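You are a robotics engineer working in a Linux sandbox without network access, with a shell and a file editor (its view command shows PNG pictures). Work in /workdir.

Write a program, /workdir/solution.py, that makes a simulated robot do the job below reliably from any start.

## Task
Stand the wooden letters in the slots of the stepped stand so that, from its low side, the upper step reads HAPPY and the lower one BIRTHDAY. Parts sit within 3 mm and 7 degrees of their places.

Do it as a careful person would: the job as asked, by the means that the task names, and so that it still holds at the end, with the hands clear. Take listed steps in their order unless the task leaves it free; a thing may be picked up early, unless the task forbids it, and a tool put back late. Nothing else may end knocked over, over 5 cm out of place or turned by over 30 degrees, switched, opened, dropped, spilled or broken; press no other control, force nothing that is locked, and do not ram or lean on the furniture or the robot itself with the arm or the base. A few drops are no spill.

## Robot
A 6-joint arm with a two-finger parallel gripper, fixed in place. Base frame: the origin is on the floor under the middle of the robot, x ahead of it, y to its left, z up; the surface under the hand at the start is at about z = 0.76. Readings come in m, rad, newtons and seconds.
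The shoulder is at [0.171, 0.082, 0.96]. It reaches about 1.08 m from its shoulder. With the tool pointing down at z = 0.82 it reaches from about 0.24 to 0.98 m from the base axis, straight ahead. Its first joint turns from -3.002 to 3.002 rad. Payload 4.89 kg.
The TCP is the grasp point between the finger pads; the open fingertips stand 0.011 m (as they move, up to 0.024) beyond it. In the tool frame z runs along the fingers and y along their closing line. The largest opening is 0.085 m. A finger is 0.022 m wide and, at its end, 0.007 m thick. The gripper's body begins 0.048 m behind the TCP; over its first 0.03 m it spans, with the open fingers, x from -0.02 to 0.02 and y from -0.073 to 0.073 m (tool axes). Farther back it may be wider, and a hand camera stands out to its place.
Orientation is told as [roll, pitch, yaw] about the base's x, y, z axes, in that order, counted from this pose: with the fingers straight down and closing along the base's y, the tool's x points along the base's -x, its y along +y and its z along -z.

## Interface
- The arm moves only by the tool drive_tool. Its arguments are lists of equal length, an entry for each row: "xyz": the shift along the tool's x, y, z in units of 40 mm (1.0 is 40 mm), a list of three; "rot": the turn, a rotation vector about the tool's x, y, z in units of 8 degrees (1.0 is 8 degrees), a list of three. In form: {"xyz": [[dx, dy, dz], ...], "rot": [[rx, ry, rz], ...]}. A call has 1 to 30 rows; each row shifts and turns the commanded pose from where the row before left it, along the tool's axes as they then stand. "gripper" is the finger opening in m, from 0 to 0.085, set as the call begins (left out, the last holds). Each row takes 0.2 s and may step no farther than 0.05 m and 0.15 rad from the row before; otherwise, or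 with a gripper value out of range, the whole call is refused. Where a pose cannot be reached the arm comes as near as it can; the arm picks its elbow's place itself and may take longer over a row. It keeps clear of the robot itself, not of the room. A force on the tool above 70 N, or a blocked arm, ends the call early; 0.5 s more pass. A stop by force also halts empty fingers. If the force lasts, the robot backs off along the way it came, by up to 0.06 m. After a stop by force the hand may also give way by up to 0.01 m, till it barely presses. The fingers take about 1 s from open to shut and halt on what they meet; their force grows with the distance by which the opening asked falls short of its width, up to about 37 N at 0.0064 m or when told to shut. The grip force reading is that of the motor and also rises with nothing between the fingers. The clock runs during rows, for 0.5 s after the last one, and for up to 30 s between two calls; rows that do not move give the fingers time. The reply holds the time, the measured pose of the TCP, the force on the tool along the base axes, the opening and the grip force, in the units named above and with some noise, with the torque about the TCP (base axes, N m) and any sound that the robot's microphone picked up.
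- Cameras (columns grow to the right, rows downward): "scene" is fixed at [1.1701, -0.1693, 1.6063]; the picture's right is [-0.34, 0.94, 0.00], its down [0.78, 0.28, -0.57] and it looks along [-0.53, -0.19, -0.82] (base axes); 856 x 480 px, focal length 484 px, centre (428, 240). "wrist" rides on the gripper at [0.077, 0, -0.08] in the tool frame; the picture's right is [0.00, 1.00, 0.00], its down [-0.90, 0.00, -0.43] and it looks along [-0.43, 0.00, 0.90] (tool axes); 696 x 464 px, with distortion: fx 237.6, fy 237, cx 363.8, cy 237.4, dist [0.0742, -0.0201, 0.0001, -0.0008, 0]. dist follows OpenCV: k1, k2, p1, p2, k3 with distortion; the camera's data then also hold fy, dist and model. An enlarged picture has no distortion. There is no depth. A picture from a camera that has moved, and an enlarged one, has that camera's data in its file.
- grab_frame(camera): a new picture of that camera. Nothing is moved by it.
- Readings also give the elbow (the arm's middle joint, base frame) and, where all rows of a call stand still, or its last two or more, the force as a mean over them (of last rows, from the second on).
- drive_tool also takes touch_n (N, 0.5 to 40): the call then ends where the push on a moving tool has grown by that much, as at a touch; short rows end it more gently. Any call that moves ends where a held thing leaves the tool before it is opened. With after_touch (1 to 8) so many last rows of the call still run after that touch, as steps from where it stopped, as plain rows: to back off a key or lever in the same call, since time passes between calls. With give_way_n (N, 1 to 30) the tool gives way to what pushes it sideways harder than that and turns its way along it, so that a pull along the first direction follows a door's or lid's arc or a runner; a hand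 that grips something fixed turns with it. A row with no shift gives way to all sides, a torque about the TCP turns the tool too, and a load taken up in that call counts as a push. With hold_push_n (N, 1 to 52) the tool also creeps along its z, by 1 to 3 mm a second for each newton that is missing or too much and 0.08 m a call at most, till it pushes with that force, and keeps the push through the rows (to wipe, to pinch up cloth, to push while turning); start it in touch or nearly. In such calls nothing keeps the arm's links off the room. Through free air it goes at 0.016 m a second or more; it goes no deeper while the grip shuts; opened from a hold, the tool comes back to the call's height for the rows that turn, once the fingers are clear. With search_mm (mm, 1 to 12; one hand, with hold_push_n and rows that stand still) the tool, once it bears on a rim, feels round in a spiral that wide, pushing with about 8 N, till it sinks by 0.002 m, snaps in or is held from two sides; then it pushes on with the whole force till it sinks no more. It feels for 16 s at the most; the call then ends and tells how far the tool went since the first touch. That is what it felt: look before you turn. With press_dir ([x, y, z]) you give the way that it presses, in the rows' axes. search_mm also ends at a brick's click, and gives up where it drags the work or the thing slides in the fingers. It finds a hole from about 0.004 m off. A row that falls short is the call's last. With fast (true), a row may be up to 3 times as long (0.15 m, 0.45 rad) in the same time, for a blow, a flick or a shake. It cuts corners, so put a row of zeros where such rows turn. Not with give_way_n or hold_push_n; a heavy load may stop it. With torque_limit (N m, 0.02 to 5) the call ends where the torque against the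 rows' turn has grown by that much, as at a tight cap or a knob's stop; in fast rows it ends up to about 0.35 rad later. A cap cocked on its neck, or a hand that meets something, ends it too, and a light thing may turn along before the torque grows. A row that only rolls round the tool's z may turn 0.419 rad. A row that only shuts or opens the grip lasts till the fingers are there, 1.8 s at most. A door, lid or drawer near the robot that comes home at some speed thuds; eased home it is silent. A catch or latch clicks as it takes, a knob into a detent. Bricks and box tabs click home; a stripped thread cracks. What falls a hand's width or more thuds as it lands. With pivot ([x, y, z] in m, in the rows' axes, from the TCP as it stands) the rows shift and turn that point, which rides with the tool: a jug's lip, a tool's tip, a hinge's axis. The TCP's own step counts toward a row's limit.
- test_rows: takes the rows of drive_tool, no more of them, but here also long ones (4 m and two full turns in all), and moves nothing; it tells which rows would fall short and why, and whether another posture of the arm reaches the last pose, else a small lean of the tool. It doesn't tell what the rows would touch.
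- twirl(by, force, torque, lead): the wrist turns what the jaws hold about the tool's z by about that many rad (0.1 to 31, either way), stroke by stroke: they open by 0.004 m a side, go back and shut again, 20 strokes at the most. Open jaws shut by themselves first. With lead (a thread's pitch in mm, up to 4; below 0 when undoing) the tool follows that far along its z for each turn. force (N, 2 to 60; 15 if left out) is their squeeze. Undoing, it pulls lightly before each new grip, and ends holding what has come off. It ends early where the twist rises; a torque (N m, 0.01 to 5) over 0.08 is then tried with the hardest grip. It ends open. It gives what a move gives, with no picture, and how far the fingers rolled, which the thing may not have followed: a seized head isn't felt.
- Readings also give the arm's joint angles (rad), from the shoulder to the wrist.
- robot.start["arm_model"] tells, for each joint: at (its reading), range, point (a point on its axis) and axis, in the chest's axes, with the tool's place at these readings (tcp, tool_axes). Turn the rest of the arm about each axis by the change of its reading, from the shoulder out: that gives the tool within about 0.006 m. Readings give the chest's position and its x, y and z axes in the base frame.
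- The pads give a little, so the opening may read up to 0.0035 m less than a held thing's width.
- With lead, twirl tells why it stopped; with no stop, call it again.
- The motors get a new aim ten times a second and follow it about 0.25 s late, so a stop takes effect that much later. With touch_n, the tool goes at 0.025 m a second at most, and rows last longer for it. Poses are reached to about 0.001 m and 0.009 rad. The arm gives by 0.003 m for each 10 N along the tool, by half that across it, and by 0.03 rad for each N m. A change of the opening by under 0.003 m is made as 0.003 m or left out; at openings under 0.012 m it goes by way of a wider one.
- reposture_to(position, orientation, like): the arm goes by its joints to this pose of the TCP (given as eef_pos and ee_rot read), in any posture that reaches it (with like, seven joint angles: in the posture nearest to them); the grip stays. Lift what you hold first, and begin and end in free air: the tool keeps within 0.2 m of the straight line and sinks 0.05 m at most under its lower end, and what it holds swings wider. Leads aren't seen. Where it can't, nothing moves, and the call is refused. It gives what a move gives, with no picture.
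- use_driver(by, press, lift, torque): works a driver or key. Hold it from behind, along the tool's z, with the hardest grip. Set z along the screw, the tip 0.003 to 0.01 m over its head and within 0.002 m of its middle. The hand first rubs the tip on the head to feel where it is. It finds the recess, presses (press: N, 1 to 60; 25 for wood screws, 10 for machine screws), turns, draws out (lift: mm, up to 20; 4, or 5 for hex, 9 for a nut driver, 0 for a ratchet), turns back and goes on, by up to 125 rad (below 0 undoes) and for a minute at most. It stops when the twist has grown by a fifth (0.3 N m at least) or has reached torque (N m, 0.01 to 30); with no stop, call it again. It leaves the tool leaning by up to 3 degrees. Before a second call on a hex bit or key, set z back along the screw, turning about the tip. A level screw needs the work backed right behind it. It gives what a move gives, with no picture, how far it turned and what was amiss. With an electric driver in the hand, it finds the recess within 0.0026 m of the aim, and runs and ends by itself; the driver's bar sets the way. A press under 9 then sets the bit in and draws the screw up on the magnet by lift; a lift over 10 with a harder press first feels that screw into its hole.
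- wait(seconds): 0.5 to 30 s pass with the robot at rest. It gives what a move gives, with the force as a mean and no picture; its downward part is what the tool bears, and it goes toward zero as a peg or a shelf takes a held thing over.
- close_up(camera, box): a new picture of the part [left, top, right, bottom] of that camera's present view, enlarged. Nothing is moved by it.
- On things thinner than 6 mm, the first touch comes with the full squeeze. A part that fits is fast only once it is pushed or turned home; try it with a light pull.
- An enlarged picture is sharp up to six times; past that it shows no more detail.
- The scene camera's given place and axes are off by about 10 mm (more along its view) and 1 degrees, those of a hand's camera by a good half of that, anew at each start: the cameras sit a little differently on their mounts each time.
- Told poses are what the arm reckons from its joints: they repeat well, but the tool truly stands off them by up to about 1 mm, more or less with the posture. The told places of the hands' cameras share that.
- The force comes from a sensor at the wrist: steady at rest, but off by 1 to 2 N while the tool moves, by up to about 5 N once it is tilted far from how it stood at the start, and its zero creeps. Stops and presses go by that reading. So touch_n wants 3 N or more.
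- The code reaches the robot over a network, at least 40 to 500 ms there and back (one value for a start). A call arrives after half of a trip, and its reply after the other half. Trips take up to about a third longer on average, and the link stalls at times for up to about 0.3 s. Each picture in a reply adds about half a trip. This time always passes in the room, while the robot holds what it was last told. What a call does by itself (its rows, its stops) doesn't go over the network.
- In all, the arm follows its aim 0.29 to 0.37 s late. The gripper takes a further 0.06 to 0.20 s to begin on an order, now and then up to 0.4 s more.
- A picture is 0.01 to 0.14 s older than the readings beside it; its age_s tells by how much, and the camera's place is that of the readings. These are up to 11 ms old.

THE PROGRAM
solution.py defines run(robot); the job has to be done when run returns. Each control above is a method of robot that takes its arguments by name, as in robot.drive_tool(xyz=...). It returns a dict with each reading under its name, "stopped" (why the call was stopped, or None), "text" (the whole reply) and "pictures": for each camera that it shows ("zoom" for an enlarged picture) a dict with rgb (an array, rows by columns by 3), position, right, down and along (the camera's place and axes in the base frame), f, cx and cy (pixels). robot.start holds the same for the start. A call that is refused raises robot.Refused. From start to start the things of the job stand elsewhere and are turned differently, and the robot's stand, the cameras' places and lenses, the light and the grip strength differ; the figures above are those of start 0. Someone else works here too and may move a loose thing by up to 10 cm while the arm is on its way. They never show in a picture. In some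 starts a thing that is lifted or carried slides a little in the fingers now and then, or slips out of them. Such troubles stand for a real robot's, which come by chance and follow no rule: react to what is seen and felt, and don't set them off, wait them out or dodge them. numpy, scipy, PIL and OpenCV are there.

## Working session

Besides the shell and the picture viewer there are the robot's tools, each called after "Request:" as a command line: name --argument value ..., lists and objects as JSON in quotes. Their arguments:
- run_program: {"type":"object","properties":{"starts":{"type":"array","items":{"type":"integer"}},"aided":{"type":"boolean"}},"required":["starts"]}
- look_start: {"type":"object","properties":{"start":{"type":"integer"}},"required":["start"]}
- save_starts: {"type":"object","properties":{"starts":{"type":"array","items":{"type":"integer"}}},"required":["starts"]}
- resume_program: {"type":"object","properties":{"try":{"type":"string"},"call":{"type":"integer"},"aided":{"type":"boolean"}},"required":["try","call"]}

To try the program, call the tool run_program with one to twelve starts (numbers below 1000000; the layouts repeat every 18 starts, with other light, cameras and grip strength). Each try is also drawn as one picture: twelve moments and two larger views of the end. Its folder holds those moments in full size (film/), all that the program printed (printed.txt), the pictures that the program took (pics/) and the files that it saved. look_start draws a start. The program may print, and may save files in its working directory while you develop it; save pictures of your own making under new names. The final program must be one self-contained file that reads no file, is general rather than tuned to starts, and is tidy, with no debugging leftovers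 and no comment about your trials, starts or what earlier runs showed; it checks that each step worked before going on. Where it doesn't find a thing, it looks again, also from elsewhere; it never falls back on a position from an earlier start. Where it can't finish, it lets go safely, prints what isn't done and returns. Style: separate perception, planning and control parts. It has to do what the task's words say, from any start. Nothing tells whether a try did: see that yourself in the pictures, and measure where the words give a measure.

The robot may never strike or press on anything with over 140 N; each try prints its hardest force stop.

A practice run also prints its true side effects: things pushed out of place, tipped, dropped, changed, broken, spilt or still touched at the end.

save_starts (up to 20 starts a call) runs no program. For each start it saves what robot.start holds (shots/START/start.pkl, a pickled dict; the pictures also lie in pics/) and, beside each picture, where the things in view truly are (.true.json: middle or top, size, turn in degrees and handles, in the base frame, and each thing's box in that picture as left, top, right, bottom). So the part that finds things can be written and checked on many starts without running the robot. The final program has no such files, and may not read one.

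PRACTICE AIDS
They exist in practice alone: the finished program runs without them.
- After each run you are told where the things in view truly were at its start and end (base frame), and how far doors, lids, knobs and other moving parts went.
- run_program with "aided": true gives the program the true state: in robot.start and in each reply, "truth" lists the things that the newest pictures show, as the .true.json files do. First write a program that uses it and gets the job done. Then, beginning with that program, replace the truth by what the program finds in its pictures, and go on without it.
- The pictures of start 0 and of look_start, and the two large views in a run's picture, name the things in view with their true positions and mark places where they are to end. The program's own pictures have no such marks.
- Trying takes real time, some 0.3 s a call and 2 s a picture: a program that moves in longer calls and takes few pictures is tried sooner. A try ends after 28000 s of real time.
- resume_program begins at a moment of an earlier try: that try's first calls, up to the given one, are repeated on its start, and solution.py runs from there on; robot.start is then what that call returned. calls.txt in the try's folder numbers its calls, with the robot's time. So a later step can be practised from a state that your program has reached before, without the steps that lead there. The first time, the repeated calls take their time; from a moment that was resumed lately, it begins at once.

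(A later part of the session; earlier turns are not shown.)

View /workdir/view/a.png

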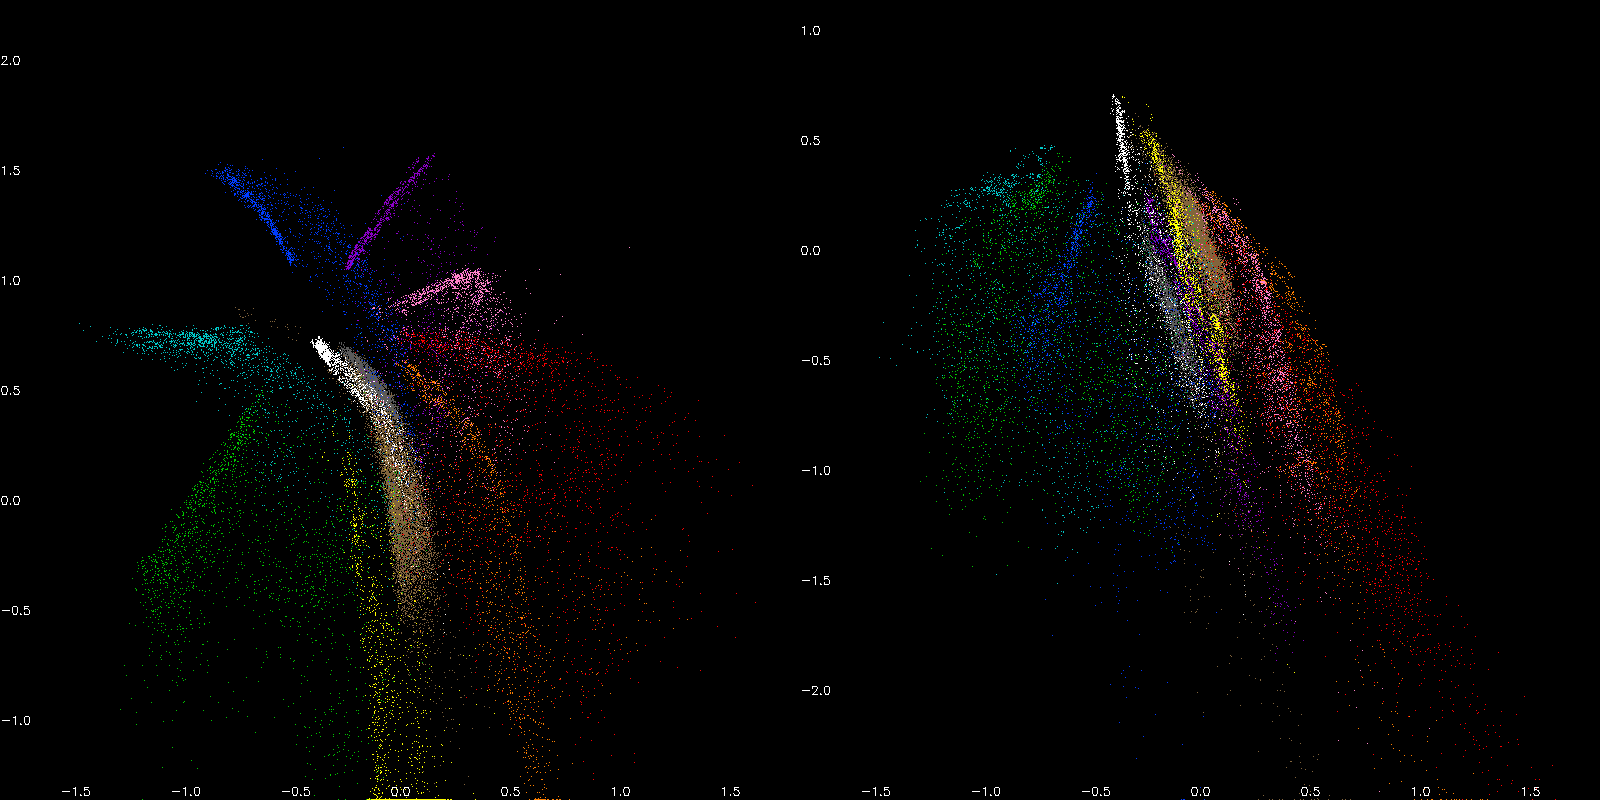

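```bash
cd /workdir && ls -la . dev src runs && cat src/10_head.py
```

```text
.:
total 44
drwxr-xr-x  9 agent agent 4096 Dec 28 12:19 .
drwxr-xr-x 22 root  root  4096 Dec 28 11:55 ..
drwxr-xr-x  2 agent agent 4096 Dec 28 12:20 dev
drwxr-xr-x  2 agent agent 4096 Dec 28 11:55 pics
drwxr-xr-x 23 agent agent 4096 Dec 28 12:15 runs
drwxr-xr-x 20 agent agent 4096 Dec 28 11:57 shots
-rw-r--r--  1 agent agent 6166 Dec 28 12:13 solution.py
drwxr-xr-x  2 agent agent 4096 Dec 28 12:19 src
drwxr-xr-x  3 agent agent 4096 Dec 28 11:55 start0
drwxr-xr-x  2 agent agent 4096 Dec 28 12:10 view

dev:
total 1128
drwxr-xr-x 2 agent agent    4096 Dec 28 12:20 .
drwxr-xr-x 9 agent agent    4096 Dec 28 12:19 ..
-rw-r--r-- 1 agent agent    4387 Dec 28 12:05 base.py
-rwxr-xr-x 1 agent agent      56 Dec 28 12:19 build.sh
-rw-r--r-- 1 agent agent    5954 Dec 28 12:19 cal.pkl
-rw-r--r-- 1 agent agent 1068790 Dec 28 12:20 col.pkl
-rw-r--r-- 1 agent agent     544 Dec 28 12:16 data.py
-rw-r--r-- 1 agent agent    1243 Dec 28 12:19 ds.py
-rw-r--r-- 1 agent agent    4018 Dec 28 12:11 fit0.py
-rw-r--r-- 1 agent agent   19813 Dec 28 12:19 lib.py
-rw-r--r-- 1 agent agent     924 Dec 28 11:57 mont.py
-rw-r--r-- 1 agent agent    1079 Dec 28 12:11 rect0.py
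-rw-r--r-- 1 agent agent     991 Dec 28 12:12 rect1.py
-rw-r--r-- 1 agent agent     709 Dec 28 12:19 t_cal.py
-rw-r--r-- 1 agent agent    2440 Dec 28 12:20 t_col.py
-rw-r--r-- 1 agent agent     312 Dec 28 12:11 x0.npy

runs:
total 92
drwxr-xr-x 23 agent agent 4096 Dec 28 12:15 .
drwxr-xr-x  9 agent agent 4096 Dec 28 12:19 ..
drwxr-xr-x  4 agent agent 4096 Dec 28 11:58 002_start0
drwxr-xr-x  4 agent agent 4096 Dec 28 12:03 003_start0
drwxr-xr-x  4 agent agent 4096 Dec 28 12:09 004_start0
drwxr-xr-x  4 agent agent 4096 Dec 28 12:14 005_start0
drwxr-xr-x  4 agent agent 4096 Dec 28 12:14 005_start1
drwxr-xr-x  4 agent agent 4096 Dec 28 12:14 005_start2
drwxr-xr-x  4 agent agent 4096 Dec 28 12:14 005_start3
drwxr-xr-x  4 agent agent 4096 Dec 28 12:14 005_start4
drwxr-xr-x  4 agent agent 4096 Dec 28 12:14 005_start5
drwxr-xr-x  4 agent agent 4096 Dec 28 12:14 005_start6
drwxr-xr-x  4 agent agent 4096 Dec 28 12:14 005_start7
drwxr-xr-x  4 agent agent 4096 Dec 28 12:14 005_start8
drwxr-xr-x  4 agent agent 4096 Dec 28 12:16 006_start10
drwxr-xr-x  4 agent agent 4096 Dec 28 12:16 006_start11
drwxr-xr-x  4 agent agent 4096 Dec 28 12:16 006_start12
drwxr-xr-x  4 agent agent 4096 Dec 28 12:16 006_start13
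drwxr-xr-x  4 agent agent 4096 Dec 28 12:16 006_start14
drwxr-xr-x  4 agent agent 4096 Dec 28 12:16 006_start15
drwxr-xr-x  4 agent agent 4096 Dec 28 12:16 006_start16
drwxr-xr-x  4 agent agent 4096 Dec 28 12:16 006_start17
drwxr-xr-x  4 agent agent 4096 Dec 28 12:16 006_start9

src:
total 32
drwxr-xr-x 2 agent agent  4096 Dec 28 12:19 .
drwxr-xr-x 9 agent agent  4096 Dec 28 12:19 ..
-rw-r--r-- 1 agent agent 12289 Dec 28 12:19 10_head.py
-rw-r--r-- 1 agent agent  7524 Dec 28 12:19 20_view.py
"""Stand the wooden letters in the stepped stand so that it reads HAPPY over BIRTHDAY.

The file has five parts: shapes, perception, planning, control, and the job that joins them.
Lengths are metres and poses are 4x4 matrices in the base frame unless a name says otherwise.
"""
from dataclasses import dataclass, field
from itertools import product

import cv2
import numpy as np
from scipy import ndimage
from scipy.spatial.transform import Rotation

MM = 0.001
DEG = np.pi / 180
UP = np.array([0.0, 0.0, 1.0])


# ======================================================================================
# Shapes: poses, the letters, the stand and the hand
# ======================================================================================

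def make_pose(rotation=None, position=(0, 0, 0)):
    pose = np.eye(4)
    if rotation is not None:
        pose[:3, :3] = rotation
    pose[:3, 3] = position
    return pose


def turn(vector):
    return Rotation.from_rotvec(vector).as_matrix()


def turn_vector(rotation):
    return Rotation.from_matrix(rotation).as_rotvec()


def flat_pose(x, y, z, yaw):
    return make_pose(turn(UP * yaw), (x, y, z))


def yaw_of(pose):
    return np.arctan2(pose[1, 0], pose[0, 0])


def inverse(pose):
    return make_pose(pose[:3, :3].T, -pose[:3, 3] @ pose[:3, :3])


def apply(pose, points):
    return np.asarray(points) @ pose[:3, :3].T + pose[:3, 3]


def shifted(pose, offset):
    return make_pose(pose[:3, :3], pose[:3, 3] + offset)


def raised(pose, height):
    return shifted(pose, UP * height)


def unit(vectors):
    return vectors / np.maximum(np.linalg.norm(vectors, axis=-1, keepdims=True), 1e-12)


def pose_gap(a, b):
    """Distance and angle between two poses."""
    return np.linalg.norm(a[:3, 3] - b[:3, 3]), np.linalg.norm(turn_vector(a[:3, :3].T @ b[:3, :3]))


@dataclass
class Box:
    pose: np.ndarray
    half: np.ndarray

    @staticmethod
    def between(low_mm, high_mm):
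        low, high = np.array(low_mm) * MM, np.array(high_mm) * MM
        return Box(make_pose(position=(low + high) / 2), abs(high - low) / 2)

    def placed(self, pose):
        return Box(pose @ self.pose, self.half)

    def grown(self, margin):
        return Box(self.pose, self.half + margin)

    def corners(self):
        return apply(self.pose, np.array(list(product((-1, 1), repeat=3))) * self.half)

    def skin(self, spacing):
        """Points that cover the surface."""
        ticks = [np.linspace(-1, 1, int(np.ceil(2 * h / spacing)) + 1) for h in self.half]
        grid = np.stack(np.meshgrid(*ticks), -1).reshape(-1, 3)
        return apply(self.pose, grid[abs(grid).max(1) > 0.999] * self.half)

    def hides(self, points, eye):
        """Which of the points cannot be seen from the eye because of this box."""
        back = inverse(self.pose)
        start = apply(back, points)
        ray = apply(back, eye) - start + 1e-12
        a, b = (-self.half - start) / ray, (self.half - start) / ray
        return np.minimum(np.maximum(a, b).min(1), 1) > np.maximum(np.minimum(a, b).max(1), 0)


def along_line(a, b, spacing):
    """Points spread over a straight edge, clear of its ends, and the edge's direction at each."""
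    a, b = np.array(a, float), np.array(b, float)
    count = max(1, round(np.linalg.norm(b - a) / spacing))
    share = (np.arange(count)[:, None] + 0.5) / count
    return a + share * (b - a), np.tile(unit(b - a), (count, 1))


def arc(x, z, radius, first, last):
    angles = np.linspace(first, last, round(abs(last - first) / 15) + 1) * DEG
    return list(zip(x + radius * np.cos(angles), z + radius * np.sin(angles)))


def mirrored(right_half):
    return right_half + [(-x, z) for x, z in reversed(right_half)]


# A letter's frame: origin under the middle of its foot, z up, x to the right as it is read from -y.
# Outlines are in mm; the first loop runs counter-clockwise, holes run clockwise.
WIDTH, THICKNESS, FOOT, HEIGHT = 35 * MM, 15 * MM, 13.8 * MM, 61.6 * MM
LETTER_BOX = Box.between((-17.5, -7.5, 0), (17.5, 7.5, 61.6))
LETTER_MIDDLE = UP * HEIGHT / 2
BOWL_HOLE = [(-7.6, 53.1), *arc(0.7, 46.3, 6.8, 90, -90), (-7.6, 39.5)]
OUTLINES = {
    "H": [mirrored([(7.6, 33.8), (7.6, 13.8), (17.5, 13.8), (17.5, 61.6), (7.6, 61.6), (7.6, 42.2)])],
    "A": [mirrored([(5.4, 22.7), (7.4, 13.8), (17.5, 13.8), (5.6, 61.6)]), [(-3.3, 32), (0, 46.6), (3.3, 32)]],
    "P": [[(-17.5, 13.8), (-7.6, 13.8), (-7.6, 31), *arc(2.2, 46.3, 15.3, -90, 90), (-17.5, 61.6)], BOWL_HOLE],
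    "Y": [[(0, 43.7), (-6.6, 61.6), (-17.3, 61.6), (-4.9, 33.5), (-4.9, 13.8),
           (4.9, 13.8), (4.9, 33.5), (17.3, 61.6), (6.6, 61.6)]],
    "B": [[(-17.5, 13.8), *arc(3.3, 28, 14.2, -90, 45), (12, 39.8), *arc(2.4, 48.5, 13.1, -30, 90), (-17.5, 61.6)],
          [(-7.6, 53.3), *arc(0.8, 48.4, 4.9, 90, -90), (-7.6, 43.5)],
          [(-7.6, 33.8), *arc(1.9, 28.2, 5.6, 90, -90), (-7.6, 22.6)]],
    "I": [mirrored([(12.4, 13.8), (12.4, 21.4), (4.9, 21.4), (4.9, 54.1), (12.4, 54.1), (12.4, 61.6)])],
    "R": [[(-17.5, 13.8), (-7.6, 13.8), (-7.6, 31), (-1.6, 31), (6.4, 13.8), (17.5, 13.8), (8.5, 32.4),
           *arc(2.2, 46.3, 15.3, -45, 90), (-17.5, 61.6)], BOWL_HOLE],
    "T": [mirrored([(4.9, 13.8), (4.9, 52.9), (17.5, 52.9), (17.5, 61.6)])],
    "D": [[(-17.5, 13.8), *arc(1, 30.3, 16.5, -90, 0), *arc(1, 45.1, 16.5, 0, 90), (-17.5, 61.6)],
          [(-7.6, 53.1), *arc(0.5, 46.1, 7, 90, 0), *arc(0.5, 29.2, 7, 0, -90), (-7.6, 22.2)]],
}
FOOT_OUTLINE = [(-17.5, 0.6), (17.5, 0.6), (17.5, 13.8), (-17.5, 13.8)]
SYMMETRIC = "HAYIT"
HALF_TURN = make_pose(turn(UP * np.pi))


class LetterShape:
    """A glyph on its foot, as a prism: its edges, its painted surface, and what of them an eye sees."""
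    CELL = 0.25 * MM
    CORNER = np.array([-20, -2]) * MM
    middle = LETTER_MIDDLE

    def __init__(self, glyph):
        self.glyph = glyph
        self.loops = [np.array(loop) * MM for loop in OUTLINES[glyph]]
        foot = np.array(FOOT_OUTLINE) * MM
        section = self._raster(self.loops) | self._raster([foot])
        self.core = cv2.erode(section, np.ones((5, 5), np.uint8)) > 0
        pieces = [piece for loop in self.loops + [foot] for piece in self._edges_of(loop, loop is foot)]
        self.points, self.tangents, self.before, self.after, self.sharp = map(np.concatenate, zip(*pieces))
        self.paint = self._paint_points()

    def _raster(self, loops):
        image = np.zeros((266, 160), np.uint8)
        cv2.fillPoly(image, [np.int32(((loop - self.CORNER) / self.CELL - 0.5) * 16) for loop in loops], 1, shift=4)
        return image

    @staticmethod
    def _edges_of(loop, is_foot):
        """Yields points and directions of edges, the normals of the sides that meet there, and if they crease."""
        def piece(a, b, before, after, sharp):
            points, tangents = along_line(a, b, 2.5 * MM)
            return (points, tangents, *(np.tile(n, (len(points), 1)) for n in (before, after)),
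                    np.full(len(points), sharp))

        def outward(a, b):
            return unit(np.array([b[1] - a[1], 0, a[0] - b[0]]))

        half = THICKNESS / 2
        for previous, here, following in zip(np.roll(loop, 1, 0), loop, np.roll(loop, -1, 0)):
            before, after = outward(previous, here), outward(here, following)
            on_foot = not is_foot and abs(here[1] - FOOT) < 0.1 * MM
            if not (on_foot and abs(following[1] - FOOT) < 0.1 * MM):
                for y in (-half, half):
                    yield piece((here[0], y, here[1]), (following[0], y, following[1]), after, after, True)
            if not (on_foot and abs(here[0]) > WIDTH / 2 - 0.1 * MM):
                yield piece((here[0], -half, here[1]), (here[0], half, here[1]), before, after, before @ after < 0.85)

    def _paint_points(self):
        inside = cv2.erode(self._raster(self.loops), np.ones((11, 11), np.uint8))[6::16, 2::16]
        face = (np.argwhere(inside)[:, ::-1] * 16 + (2, 6)) * self.CELL + self.CORNER
        points = [np.insert(face, 1, y, 1) for y in (-THICKNESS / 2, THICKNESS / 2)]
        rim = self.points[(self.points[:, 1] == THICKNESS / 2) & (self.points[:, 2] > FOOT + 2 * MM)][::2]
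        return np.vstack(points + [rim * (1, share, 1) for share in (-0.6, 0, 0.6)])

    def sees(self, points, eye):
        ray = unit(eye - points)
        exit_y = np.sign(ray[:, 1]) * THICKNESS / 2
        length = np.clip((exit_y - points[:, 1]) / (ray[:, 1] + 1e-12), 0, 70 * MM)
        steps = length[:, None, None] * np.linspace(0.15, 1, 18)[:, None] ** 2
        cells = np.int32((points[:, None, ::2] + steps * ray[:, None, ::2] - self.CORNER) / self.CELL)
        return ~self.core[cells[..., 1].clip(0, 265), cells[..., 0].clip(0, 159)].any(1)

    def edges(self, eye):
        ray = eye - self.points
        grazed = (ray * self.before).sum(1) * (ray * self.after).sum(1) < 0
        chosen = np.flatnonzero(self.sharp | grazed)
        chosen = chosen[self.sees(self.points[chosen], eye)]
        return self.points[chosen], self.tangents[chosen]


SHAPES = {glyph: LetterShape(glyph) for glyph in OUTLINES}


# The stand's frame: origin on the table under its middle, x to the right as it is read, low side at -y.
SLOT_PITCH, SLOT_DEPTH, SLOT_RIM = 44 * MM, 12 * MM, np.array([19, 9, 0]) * MM
STAND_BOXES = [Box.between((-186, -44, 0), (186, 44, 30)), Box.between((-120, 8, 0), (120, 44, 72))]


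@dataclass(eq=False)
class Slot:
    glyph: str
    upper: bool
    mouth: np.ndarray

    def seat(self, stand):
        """The pose of a letter that stands in this slot."""
        return stand @ make_pose(position=self.mouth - UP * SLOT_DEPTH)


SLOTS = [Slot(glyph, upper, np.array([(i - (len(word) - 1) / 2) * SLOT_PITCH, y * MM, z * MM]))
         for word, upper, y, z in (("BIRTHDAY", False, -24, 30), ("HAPPY", True, 26, 72))
         for i, glyph in enumerate(word)]


class StandShape:
    """The edges of the two step tops and of the slot rims."""
    middle = UP * 36 * MM

    def __init__(self):
        bevel = np.array([0.3, 0.3, 0]) * MM
        tops = [(box.pose[:3, 3] + UP * box.half[2], box.half - bevel, 5 * MM) for box in STAND_BOXES]
        pieces = []
        for centre, half, inset in tops + [(slot.mouth, SLOT_RIM, 2 * MM) for slot in SLOTS]:
            for axis, side in product((0, 1), (-1, 1)):
                reach, middle = np.zeros(3), centre.copy()
                reach[axis] = half[axis] - inset
                middle[1 - axis] += side * half[1 - axis]
                pieces.append(along_line(middle - reach, middle + reach, (3.5 if axis else 6) * MM))
        self.points, self.tangents = map(np.concatenate, zip(*pieces))
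        self.step = STAND_BOXES[1].grown(np.array([1, 1, -1]) * MM)

    def edges(self, eye):
        seen = ~self.step.hides(self.points, eye)
        return self.points[seen], self.tangents[seen]


STAND = StandShape()

# The hand in the tool frame.
TOOL_DOWN = np.diag([-1.0, 1.0, -1.0])
MAX_OPENING = 0.085
PAD_HALF_WIDTH = 11 * MM
HAND_BODY = [Box.between((-20, -30, -62), (20, 30, -47)), Box.between((-31, -42, -100), (31, 42, -62)),
             Box.between((-40, -25, -190), (40, 25, -85)), Box.between((-25, -40, -190), (25, 40, -85)),
             Box.between((-61, -19, -122), (-35, 19, -79)), Box.between((-44, -44, -300), (44, 44, -190))]
CAMERA_BODY = [Box.between((60, -16, -118), (101, 16, -73)), Box.between((35, -8, -126), (65, 8, -100))]


def fingertip_reach(opening):
    """How far the fingertips stand beyond the TCP; they swing on a link as they open."""
    link, knuckle = 57 * MM, 5 * MM
    return np.sqrt(link ** 2 - (opening / 2 - knuckle) ** 2) - 32.5 * MM


def finger_boxes(opening):
    tip, face = fingertip_reach(opening) / MM, opening / 2 / MM
    widest = 60 + 0.32 * face
    parts = [((-11, face, tip - 9), (11, face + 8, tip)), ((-11, face, tip - 38), (11, face + 13, tip - 9)),
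             ((-20, face, tip - 50), (20, face + 18, tip - 35)),
             ((-15, face, tip - 58), (15, face + 31, tip - 40)),
             ((-20, min(face, 14), tip - 76), (20, (face + 31 + widest) / 2 + 3, tip - 54)),
             ((-20, 25, tip - 104), (20, widest, tip - 72))]
    return [Box.between(np.multiply(low, (1, side, 1)), np.multiply(high, (1, side, 1)))
            for low, high in parts for side in (-1, 1)]
```

```bash
cd /workdir && cat src/20_view.py && cat dev/base.py
```

```text
# ======================================================================================
# Perception
# ======================================================================================

@dataclass
class Mount:
    """How a camera truly sits, in the frame that the robot tells for it."""
    offset: np.ndarray = field(default_factory=lambda: np.eye(4))


def told_camera(picture):
    axes = np.column_stack([picture["right"], picture["down"], picture["along"]])
    return make_pose(Rotation.from_matrix(axes).as_matrix(), picture["position"])


def sample(image, pixels):
    pixels = np.float32(pixels)
    return cv2.remap(image, pixels[..., 0], pixels[..., 1], cv2.INTER_LINEAR, borderMode=cv2.BORDER_REPLICATE)


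class View:
    """An undistorted picture with its camera, and the parts of the robot that may be in the way."""

    def __init__(self, picture, mount, in_the_way=()):
        self.rgb = np.asarray(picture["rgb"], np.uint8)
        self.size = np.array(self.rgb.shape[1::-1])
        self.focal = picture["f"]
        self.centre = np.array([picture["cx"], picture["cy"]]) - 0.5
        self.told, self.mount, self.in_the_way = told_camera(picture), mount, list(in_the_way)
        self.smooth = cv2.GaussianBlur(np.float32(self.rgb), (0, 0), 0.8)
        self.level = float(np.percentile(self.smooth[::4, ::4].max(2), 75)) + 1

    @property
    def camera(self):
        return self.told @ self.mount.offset

    @property
    def eye(self):
        return self.camera[:3, 3]

    def pixels(self, in_camera):
        return in_camera[..., :2] / np.maximum(in_camera[..., 2:], 1e-3) * self.focal + self.centre

    def project(self, points):
        return self.pixels(apply(inverse(self.camera), points))

    def scale_at(self, point):
        """Pixels per metre."""
        return self.focal / max(apply(inverse(self.camera), point)[2], 1e-3)

    def inside(self, pixels, margin=3):
        return ((pixels >= margin) & (pixels <= self.size - 1 - margin)).all(-1)

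    def shows(self, points, others=()):
        seen = self.inside(self.project(points))
        for box in self.in_the_way + list(others):
            seen &= ~box.hides(points, self.eye)
        return seen

    def cover(self, boxes):
        """The mask of the pixels that these boxes take up."""
        mask = np.zeros(self.rgb.shape[:2], np.uint8)
        for box in boxes:
            outline = self.project(box.corners()).clip(-1e4, 1e4)
            cv2.fillConvexPoly(mask, cv2.convexHull(np.int32(outline.round())), 1)
        return mask > 0

    def edges_of(self, shape, pose, others=()):
        """The visible edge points of a shape: in its own frame, as pixels, and their normals in the picture."""
        points, tangents = shape.edges(apply(inverse(pose), self.eye))
        seen = self.shows(apply(pose, points), others)
        points, tangents = points[seen], tangents[seen]
        pixels = self.project(apply(pose, points))
        run = self.project(apply(pose, points + tangents * MM)) - pixels
        long = np.linalg.norm(run, axis=1) > 0.2 * MM * self.scale_at(apply(pose, shape.middle))
        return points[long], pixels[long], unit(run[long, ::-1] * (-1, 1))

    def nearest_edges(self, pixels, normals, reach):
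        """For each pixel, the offset along its normal to the likeliest edge, and how clear that edge is (0 to 1)."""
        offsets = np.arange(-2 * reach - 1.5, 2 * reach + 1.6, 0.5)
        line = pixels[:, None] + offsets[:, None] * normals[:, None]
        beside = normals[:, None, ::-1] * (-1, 1)
        profile = sum(sample(self.smooth, line + k * beside) for k in (-1.5, 0, 1.5)) / 3
        slope = np.linalg.norm(profile[:, 2:] - profile[:, :-2], axis=2) / self.level
        before, here, after, offsets = slope[:, :-2], slope[:, 1:-1], slope[:, 2:], offsets[2:-2]
        clear = here ** 2 / (here ** 2 + 0.03 ** 2) * ((here >= before) & (here > after))
        best = (clear * here ** 0.3 * np.exp(-0.5 * (offsets / reach) ** 2)).argmax(1)
        before, here, after, clear = (a[np.arange(len(best)), best] for a in (before, here, after, clear))
        return offsets[best] + np.clip(0.25 * (before - after) / np.minimum(before - 2 * here + after, -1e-6), -1, 1), clear


ON_TABLE = np.array([0.02, 0.02, 0.0003, 0.002, 0.002, 0.3])


def nudged(pose, middle, step, axes=np.eye(3)):
    """The pose after a shift and a turn about a point of the thing, both given along these axes."""
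    rotation = turn(axes @ step[3:6]) @ pose[:3, :3]
    return make_pose(rotation, apply(pose, middle) + axes @ step[:3] - rotation @ middle)


def align(shape, pose, views, spread, reaches_mm, others=(), axes=np.eye(3), mount_spread=None):
    """Fits a shape's edges to those of the pictures. The spread tells how far the pose may be off in shift and
    turn. With a mount_spread, the mount that the views share is corrected as well."""
    spread = np.array(spread) if mount_spread is None else np.r_[spread, mount_spread]
    mounts = [view.mount.offset for view in views]
    step = np.zeros(len(spread))

    def mount_at(index, step):
        return mounts[index] if mount_spread is None else mounts[index] @ make_pose(turn(step[9:]), step[6:9])

    def projected(matches, step):
        moved = nudged(pose, shape.middle, step, axes)
        return np.concatenate([
            (views[i].pixels(apply(inverse(views[i].told @ mount_at(i, step)) @ moved, points)) * normals).sum(1)
            for i, points, normals, *_ in matches])

    for reach_mm in reaches_mm:
        matches, moved = [], nudged(pose, shape.middle, step, axes)
        for i, view in enumerate(views):
            points, pixels, normals = view.edges_of(shape, moved, others)
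            if len(points) >= 10:
                reach = max(1.0, reach_mm * MM * view.scale_at(apply(moved, points.mean(0))))
                offsets, clear = view.nearest_edges(pixels, normals, reach)
                matches.append((i, points, normals, (pixels * normals).sum(1) + offsets, clear,
                                np.full(len(points), reach / 2)))
        if not matches:
            break
        target, clear, width = (np.concatenate([match[k] for match in matches]) for k in (3, 4, 5))
        here = projected(matches, step)
        slopes = np.column_stack([(projected(matches, step + 1e-5 * e) - here) / 1e-5 for e in np.eye(len(step))])
        change = np.zeros(len(step))
        for _ in range(4):
            misses = (target - here - slopes @ change) / width
            weights = clear / (1 + misses ** 2) / (3 * width) ** 2
            change = np.linalg.solve(slopes.T @ (slopes * weights[:, None]) + np.diag(spread ** -2),
                                     slopes.T @ (weights * (target - here)) - step / spread ** 2)
        step += change
        for i, view in enumerate(views):
            view.mount.offset = mount_at(i, step)
    return nudged(pose, shape.middle, step, axes)


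def edge_support(shape, pose, views, others=(), tolerance_mm=0.5):
    """The share of the shape's visible edges that the pictures bear out."""
    found, count = 0.0, 0
    for view in views:
        points, pixels, normals = view.edges_of(shape, pose, others)
        if len(points):
            reach = max(0.8, tolerance_mm * MM * view.scale_at(apply(pose, points.mean(0))))
            offsets, clear = view.nearest_edges(pixels, normals, reach)
            found += (clear * np.exp(-0.5 * (offsets / reach) ** 2)).sum()
            count += len(points)
    return found / max(count, 30)
import numpy as np, pickle, time, cv2
from scipy.spatial.transform import Rotation as Rot
R0=np.diag([-1.,1.,-1.])
def pose_of(r): return np.array(r['eef_pos'],float), Rot.from_euler('xyz',r['ee_rot']).as_matrix()@R0
def rz(a): return Rot.from_euler('z',a).as_matrix()
def down(yaw,pitch=0.): return rz(yaw)@Rot.from_euler('y',pitch).as_matrix()@R0
class Kin:
    def __init__(s,start):
        m=start['arm_model']; pts=np.array(m['point'])+start['chest position']; ax=np.array(m['axis']); n=ax[1]
        flat=lambda v: np.linalg.norm(v-n*(v@n))
        s.base=pts[0]; s.upper=flat(pts[3]-pts[1]); s.fore=flat(pts[4]-pts[3]); s.side=(pts[5]-pts[0])@n
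        s.wrist=abs((pts[6]-pts[5])@ax[5]); s.hand=(np.array(m['tcp'])+start['chest position']-pts[5])@ax[6]
    def solve(s,p,R):
        z=R[:,2]; W=p-s.hand*z-s.base; rho=np.hypot(W[0],W[1])
        if rho<0.3: return None
        q1=np.arctan2(W[1],W[0])-np.arcsin(s.side/rho)
        u=np.array([np.cos(q1),np.sin(q1),0]); n=np.array([-u[1],u[0],0])
        a5=np.cross(z,n); a5/=np.linalg.norm(a5)
        W1=W-s.wrist*a5; r,h=W1@u,W1[2]
        c=(r*r+h*h-s.upper**2-s.fore**2)/(2*s.upper*s.fore)
        if c>np.cos(0.2): return None
        q3=np.arccos(c); q2=np.arctan2(r,h)-np.arctan2(s.fore*np.sin(q3),s.upper+s.fore*c)
        q4=q2+q3-np.arctan2(-a5[2],a5@u); q5=np.arccos(z@n)
        q6=np.arctan2(-R[:,0]@np.cross(z,a5),-R[:,0]@a5)
        if abs(q6)>2.93: return None
        return np.array([q1,q2,0,q3,q4,q5,q6])
class Arm:
    def __init__(s,robot):
        s.r=robot; s.last=robot.start; s.p,s.R=pose_of(robot.start); s.k=Kin(robot.start)
    def path(s,p,R,step=0.045):
        qa=np.array(s.last['joint angles']); qb=s.k.solve(p,R)
        if qb is None: return None
        turn=(qb[0]-qa[0])-(qb[6]-qa[6])
        rv=Rot.from_matrix(s.R.T@rz(-turn)@R).as_rotvec()
        n=int(max(1,np.ceil(np.linalg.norm(p-s.p)/step),np.ceil((abs(turn)+np.linalg.norm(rv))/0.14)))
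        return [(s.p+(p-s.p)*t,rz(turn*t)@s.R@Rot.from_rotvec(rv*t).as_matrix()) for t in np.arange(1,n+1)/n]
    def go(s,p,R,step=0.045,quiet=False,**kw):
        p=np.array(p,float); P=s.path(p,R,step)
        if P is None: print('unreachable',p); return None
        xyz=[];rot=[];pc,Rc=s.p,s.R
        for pi,Ri in P:
            xyz.append((Rc.T@(pi-pc)/0.04).tolist()); rot.append((Rot.from_matrix(Rc.T@Ri).as_rotvec()/np.radians(8)).tolist()); pc,Rc=pi,Ri
        for k in range(0,len(P),30):
            s.last=s.r.drive_tool(xyz=xyz[k:k+30],rot=rot[k:k+30],**kw)
            if s.last['stopped']: break
        s.p,s.R=p,R
        mp,mR=pose_of(s.last); e=Rot.from_matrix(mR@R.T).as_rotvec()
        q=s.k.solve(mp,mR)
        if not quiet: print('go',np.round(p,4),'err',np.round((mp-p)*1000,1),np.round(e*1000,1),s.last['stopped'],s.last['clock'],'dq',None if q is None else np.round(abs(q-s.last['joint angles']).max(),3))
        if s.last['stopped'] or np.linalg.norm(mp-p)>0.004 or np.linalg.norm(e)>0.025:
            print(s.last['text']); s.p,s.R=mp,mR
        return s.last
CAM=np.array([0.077,0,-0.08])
def px_of(pic,P):
    d=np.atleast_2d(P)-pic['position']; x=d@pic['right']; y=d@pic['down']; z=d@pic['along']
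    x=x/z;y=y/z
    if 'dist' in pic:
        k1,k2=pic['dist'][:2]; r2=x*x+y*y; g=1+k1*r2+k2*r2*r2; x=x*g;y=y*g
    return np.c_[pic['cx']+pic['f']*x,pic['cy']+pic['f']*y]
WR=dict(right=np.array([0,1.,0]),down=np.array([-0.9026,0,-0.4305]),along=np.array([-0.4305,0,0.9026]))
def wrist_cam(p,R): return dict(position=p+R@CAM,right=R@WR['right'],down=R@WR['down'],along=R@WR['along'],f=237.6,cx=363.8,cy=237.4,dist=[0.0742,-0.0201])
def zoom_on(robot,a,P,zoom,out,tag):
    u=px_of(wrist_cam(*pose_of(a.last)),np.array(P))[0]
    w,h=348/zoom,232/zoom
    u=np.clip(u,[w,h],[696-w,464-h]); box=[int(u[0]-w),int(u[1]-h),int(u[0]+w),int(u[1]+h)]
    r=robot.close_up(camera='wrist',box=box)
    out.append(dict(tag=tag,pic=r['pictures']['zoom'],pose=pose_of(a.last),truth=r.get('truth'),text=r['text'],box=box))
def scene_zoom(robot,a,P,zoom,out,tag):
    u=px_of(robot.start['pictures']['scene'],np.array(P))[0]
    w,h=428/zoom,240/zoom
    u=np.clip(u,[w,h],[856-w,480-h]); box=[int(u[0]-w),int(u[1]-h),int(u[0]+w),int(u[1]+h)]
    r=robot.close_up(camera='scene',box=box)
    out.append(dict(tag=tag,pic=r['pictures']['zoom'],pose=pose_of(a.last),truth=r.get('truth'),text=r['text'],box=box,scene=True))
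```

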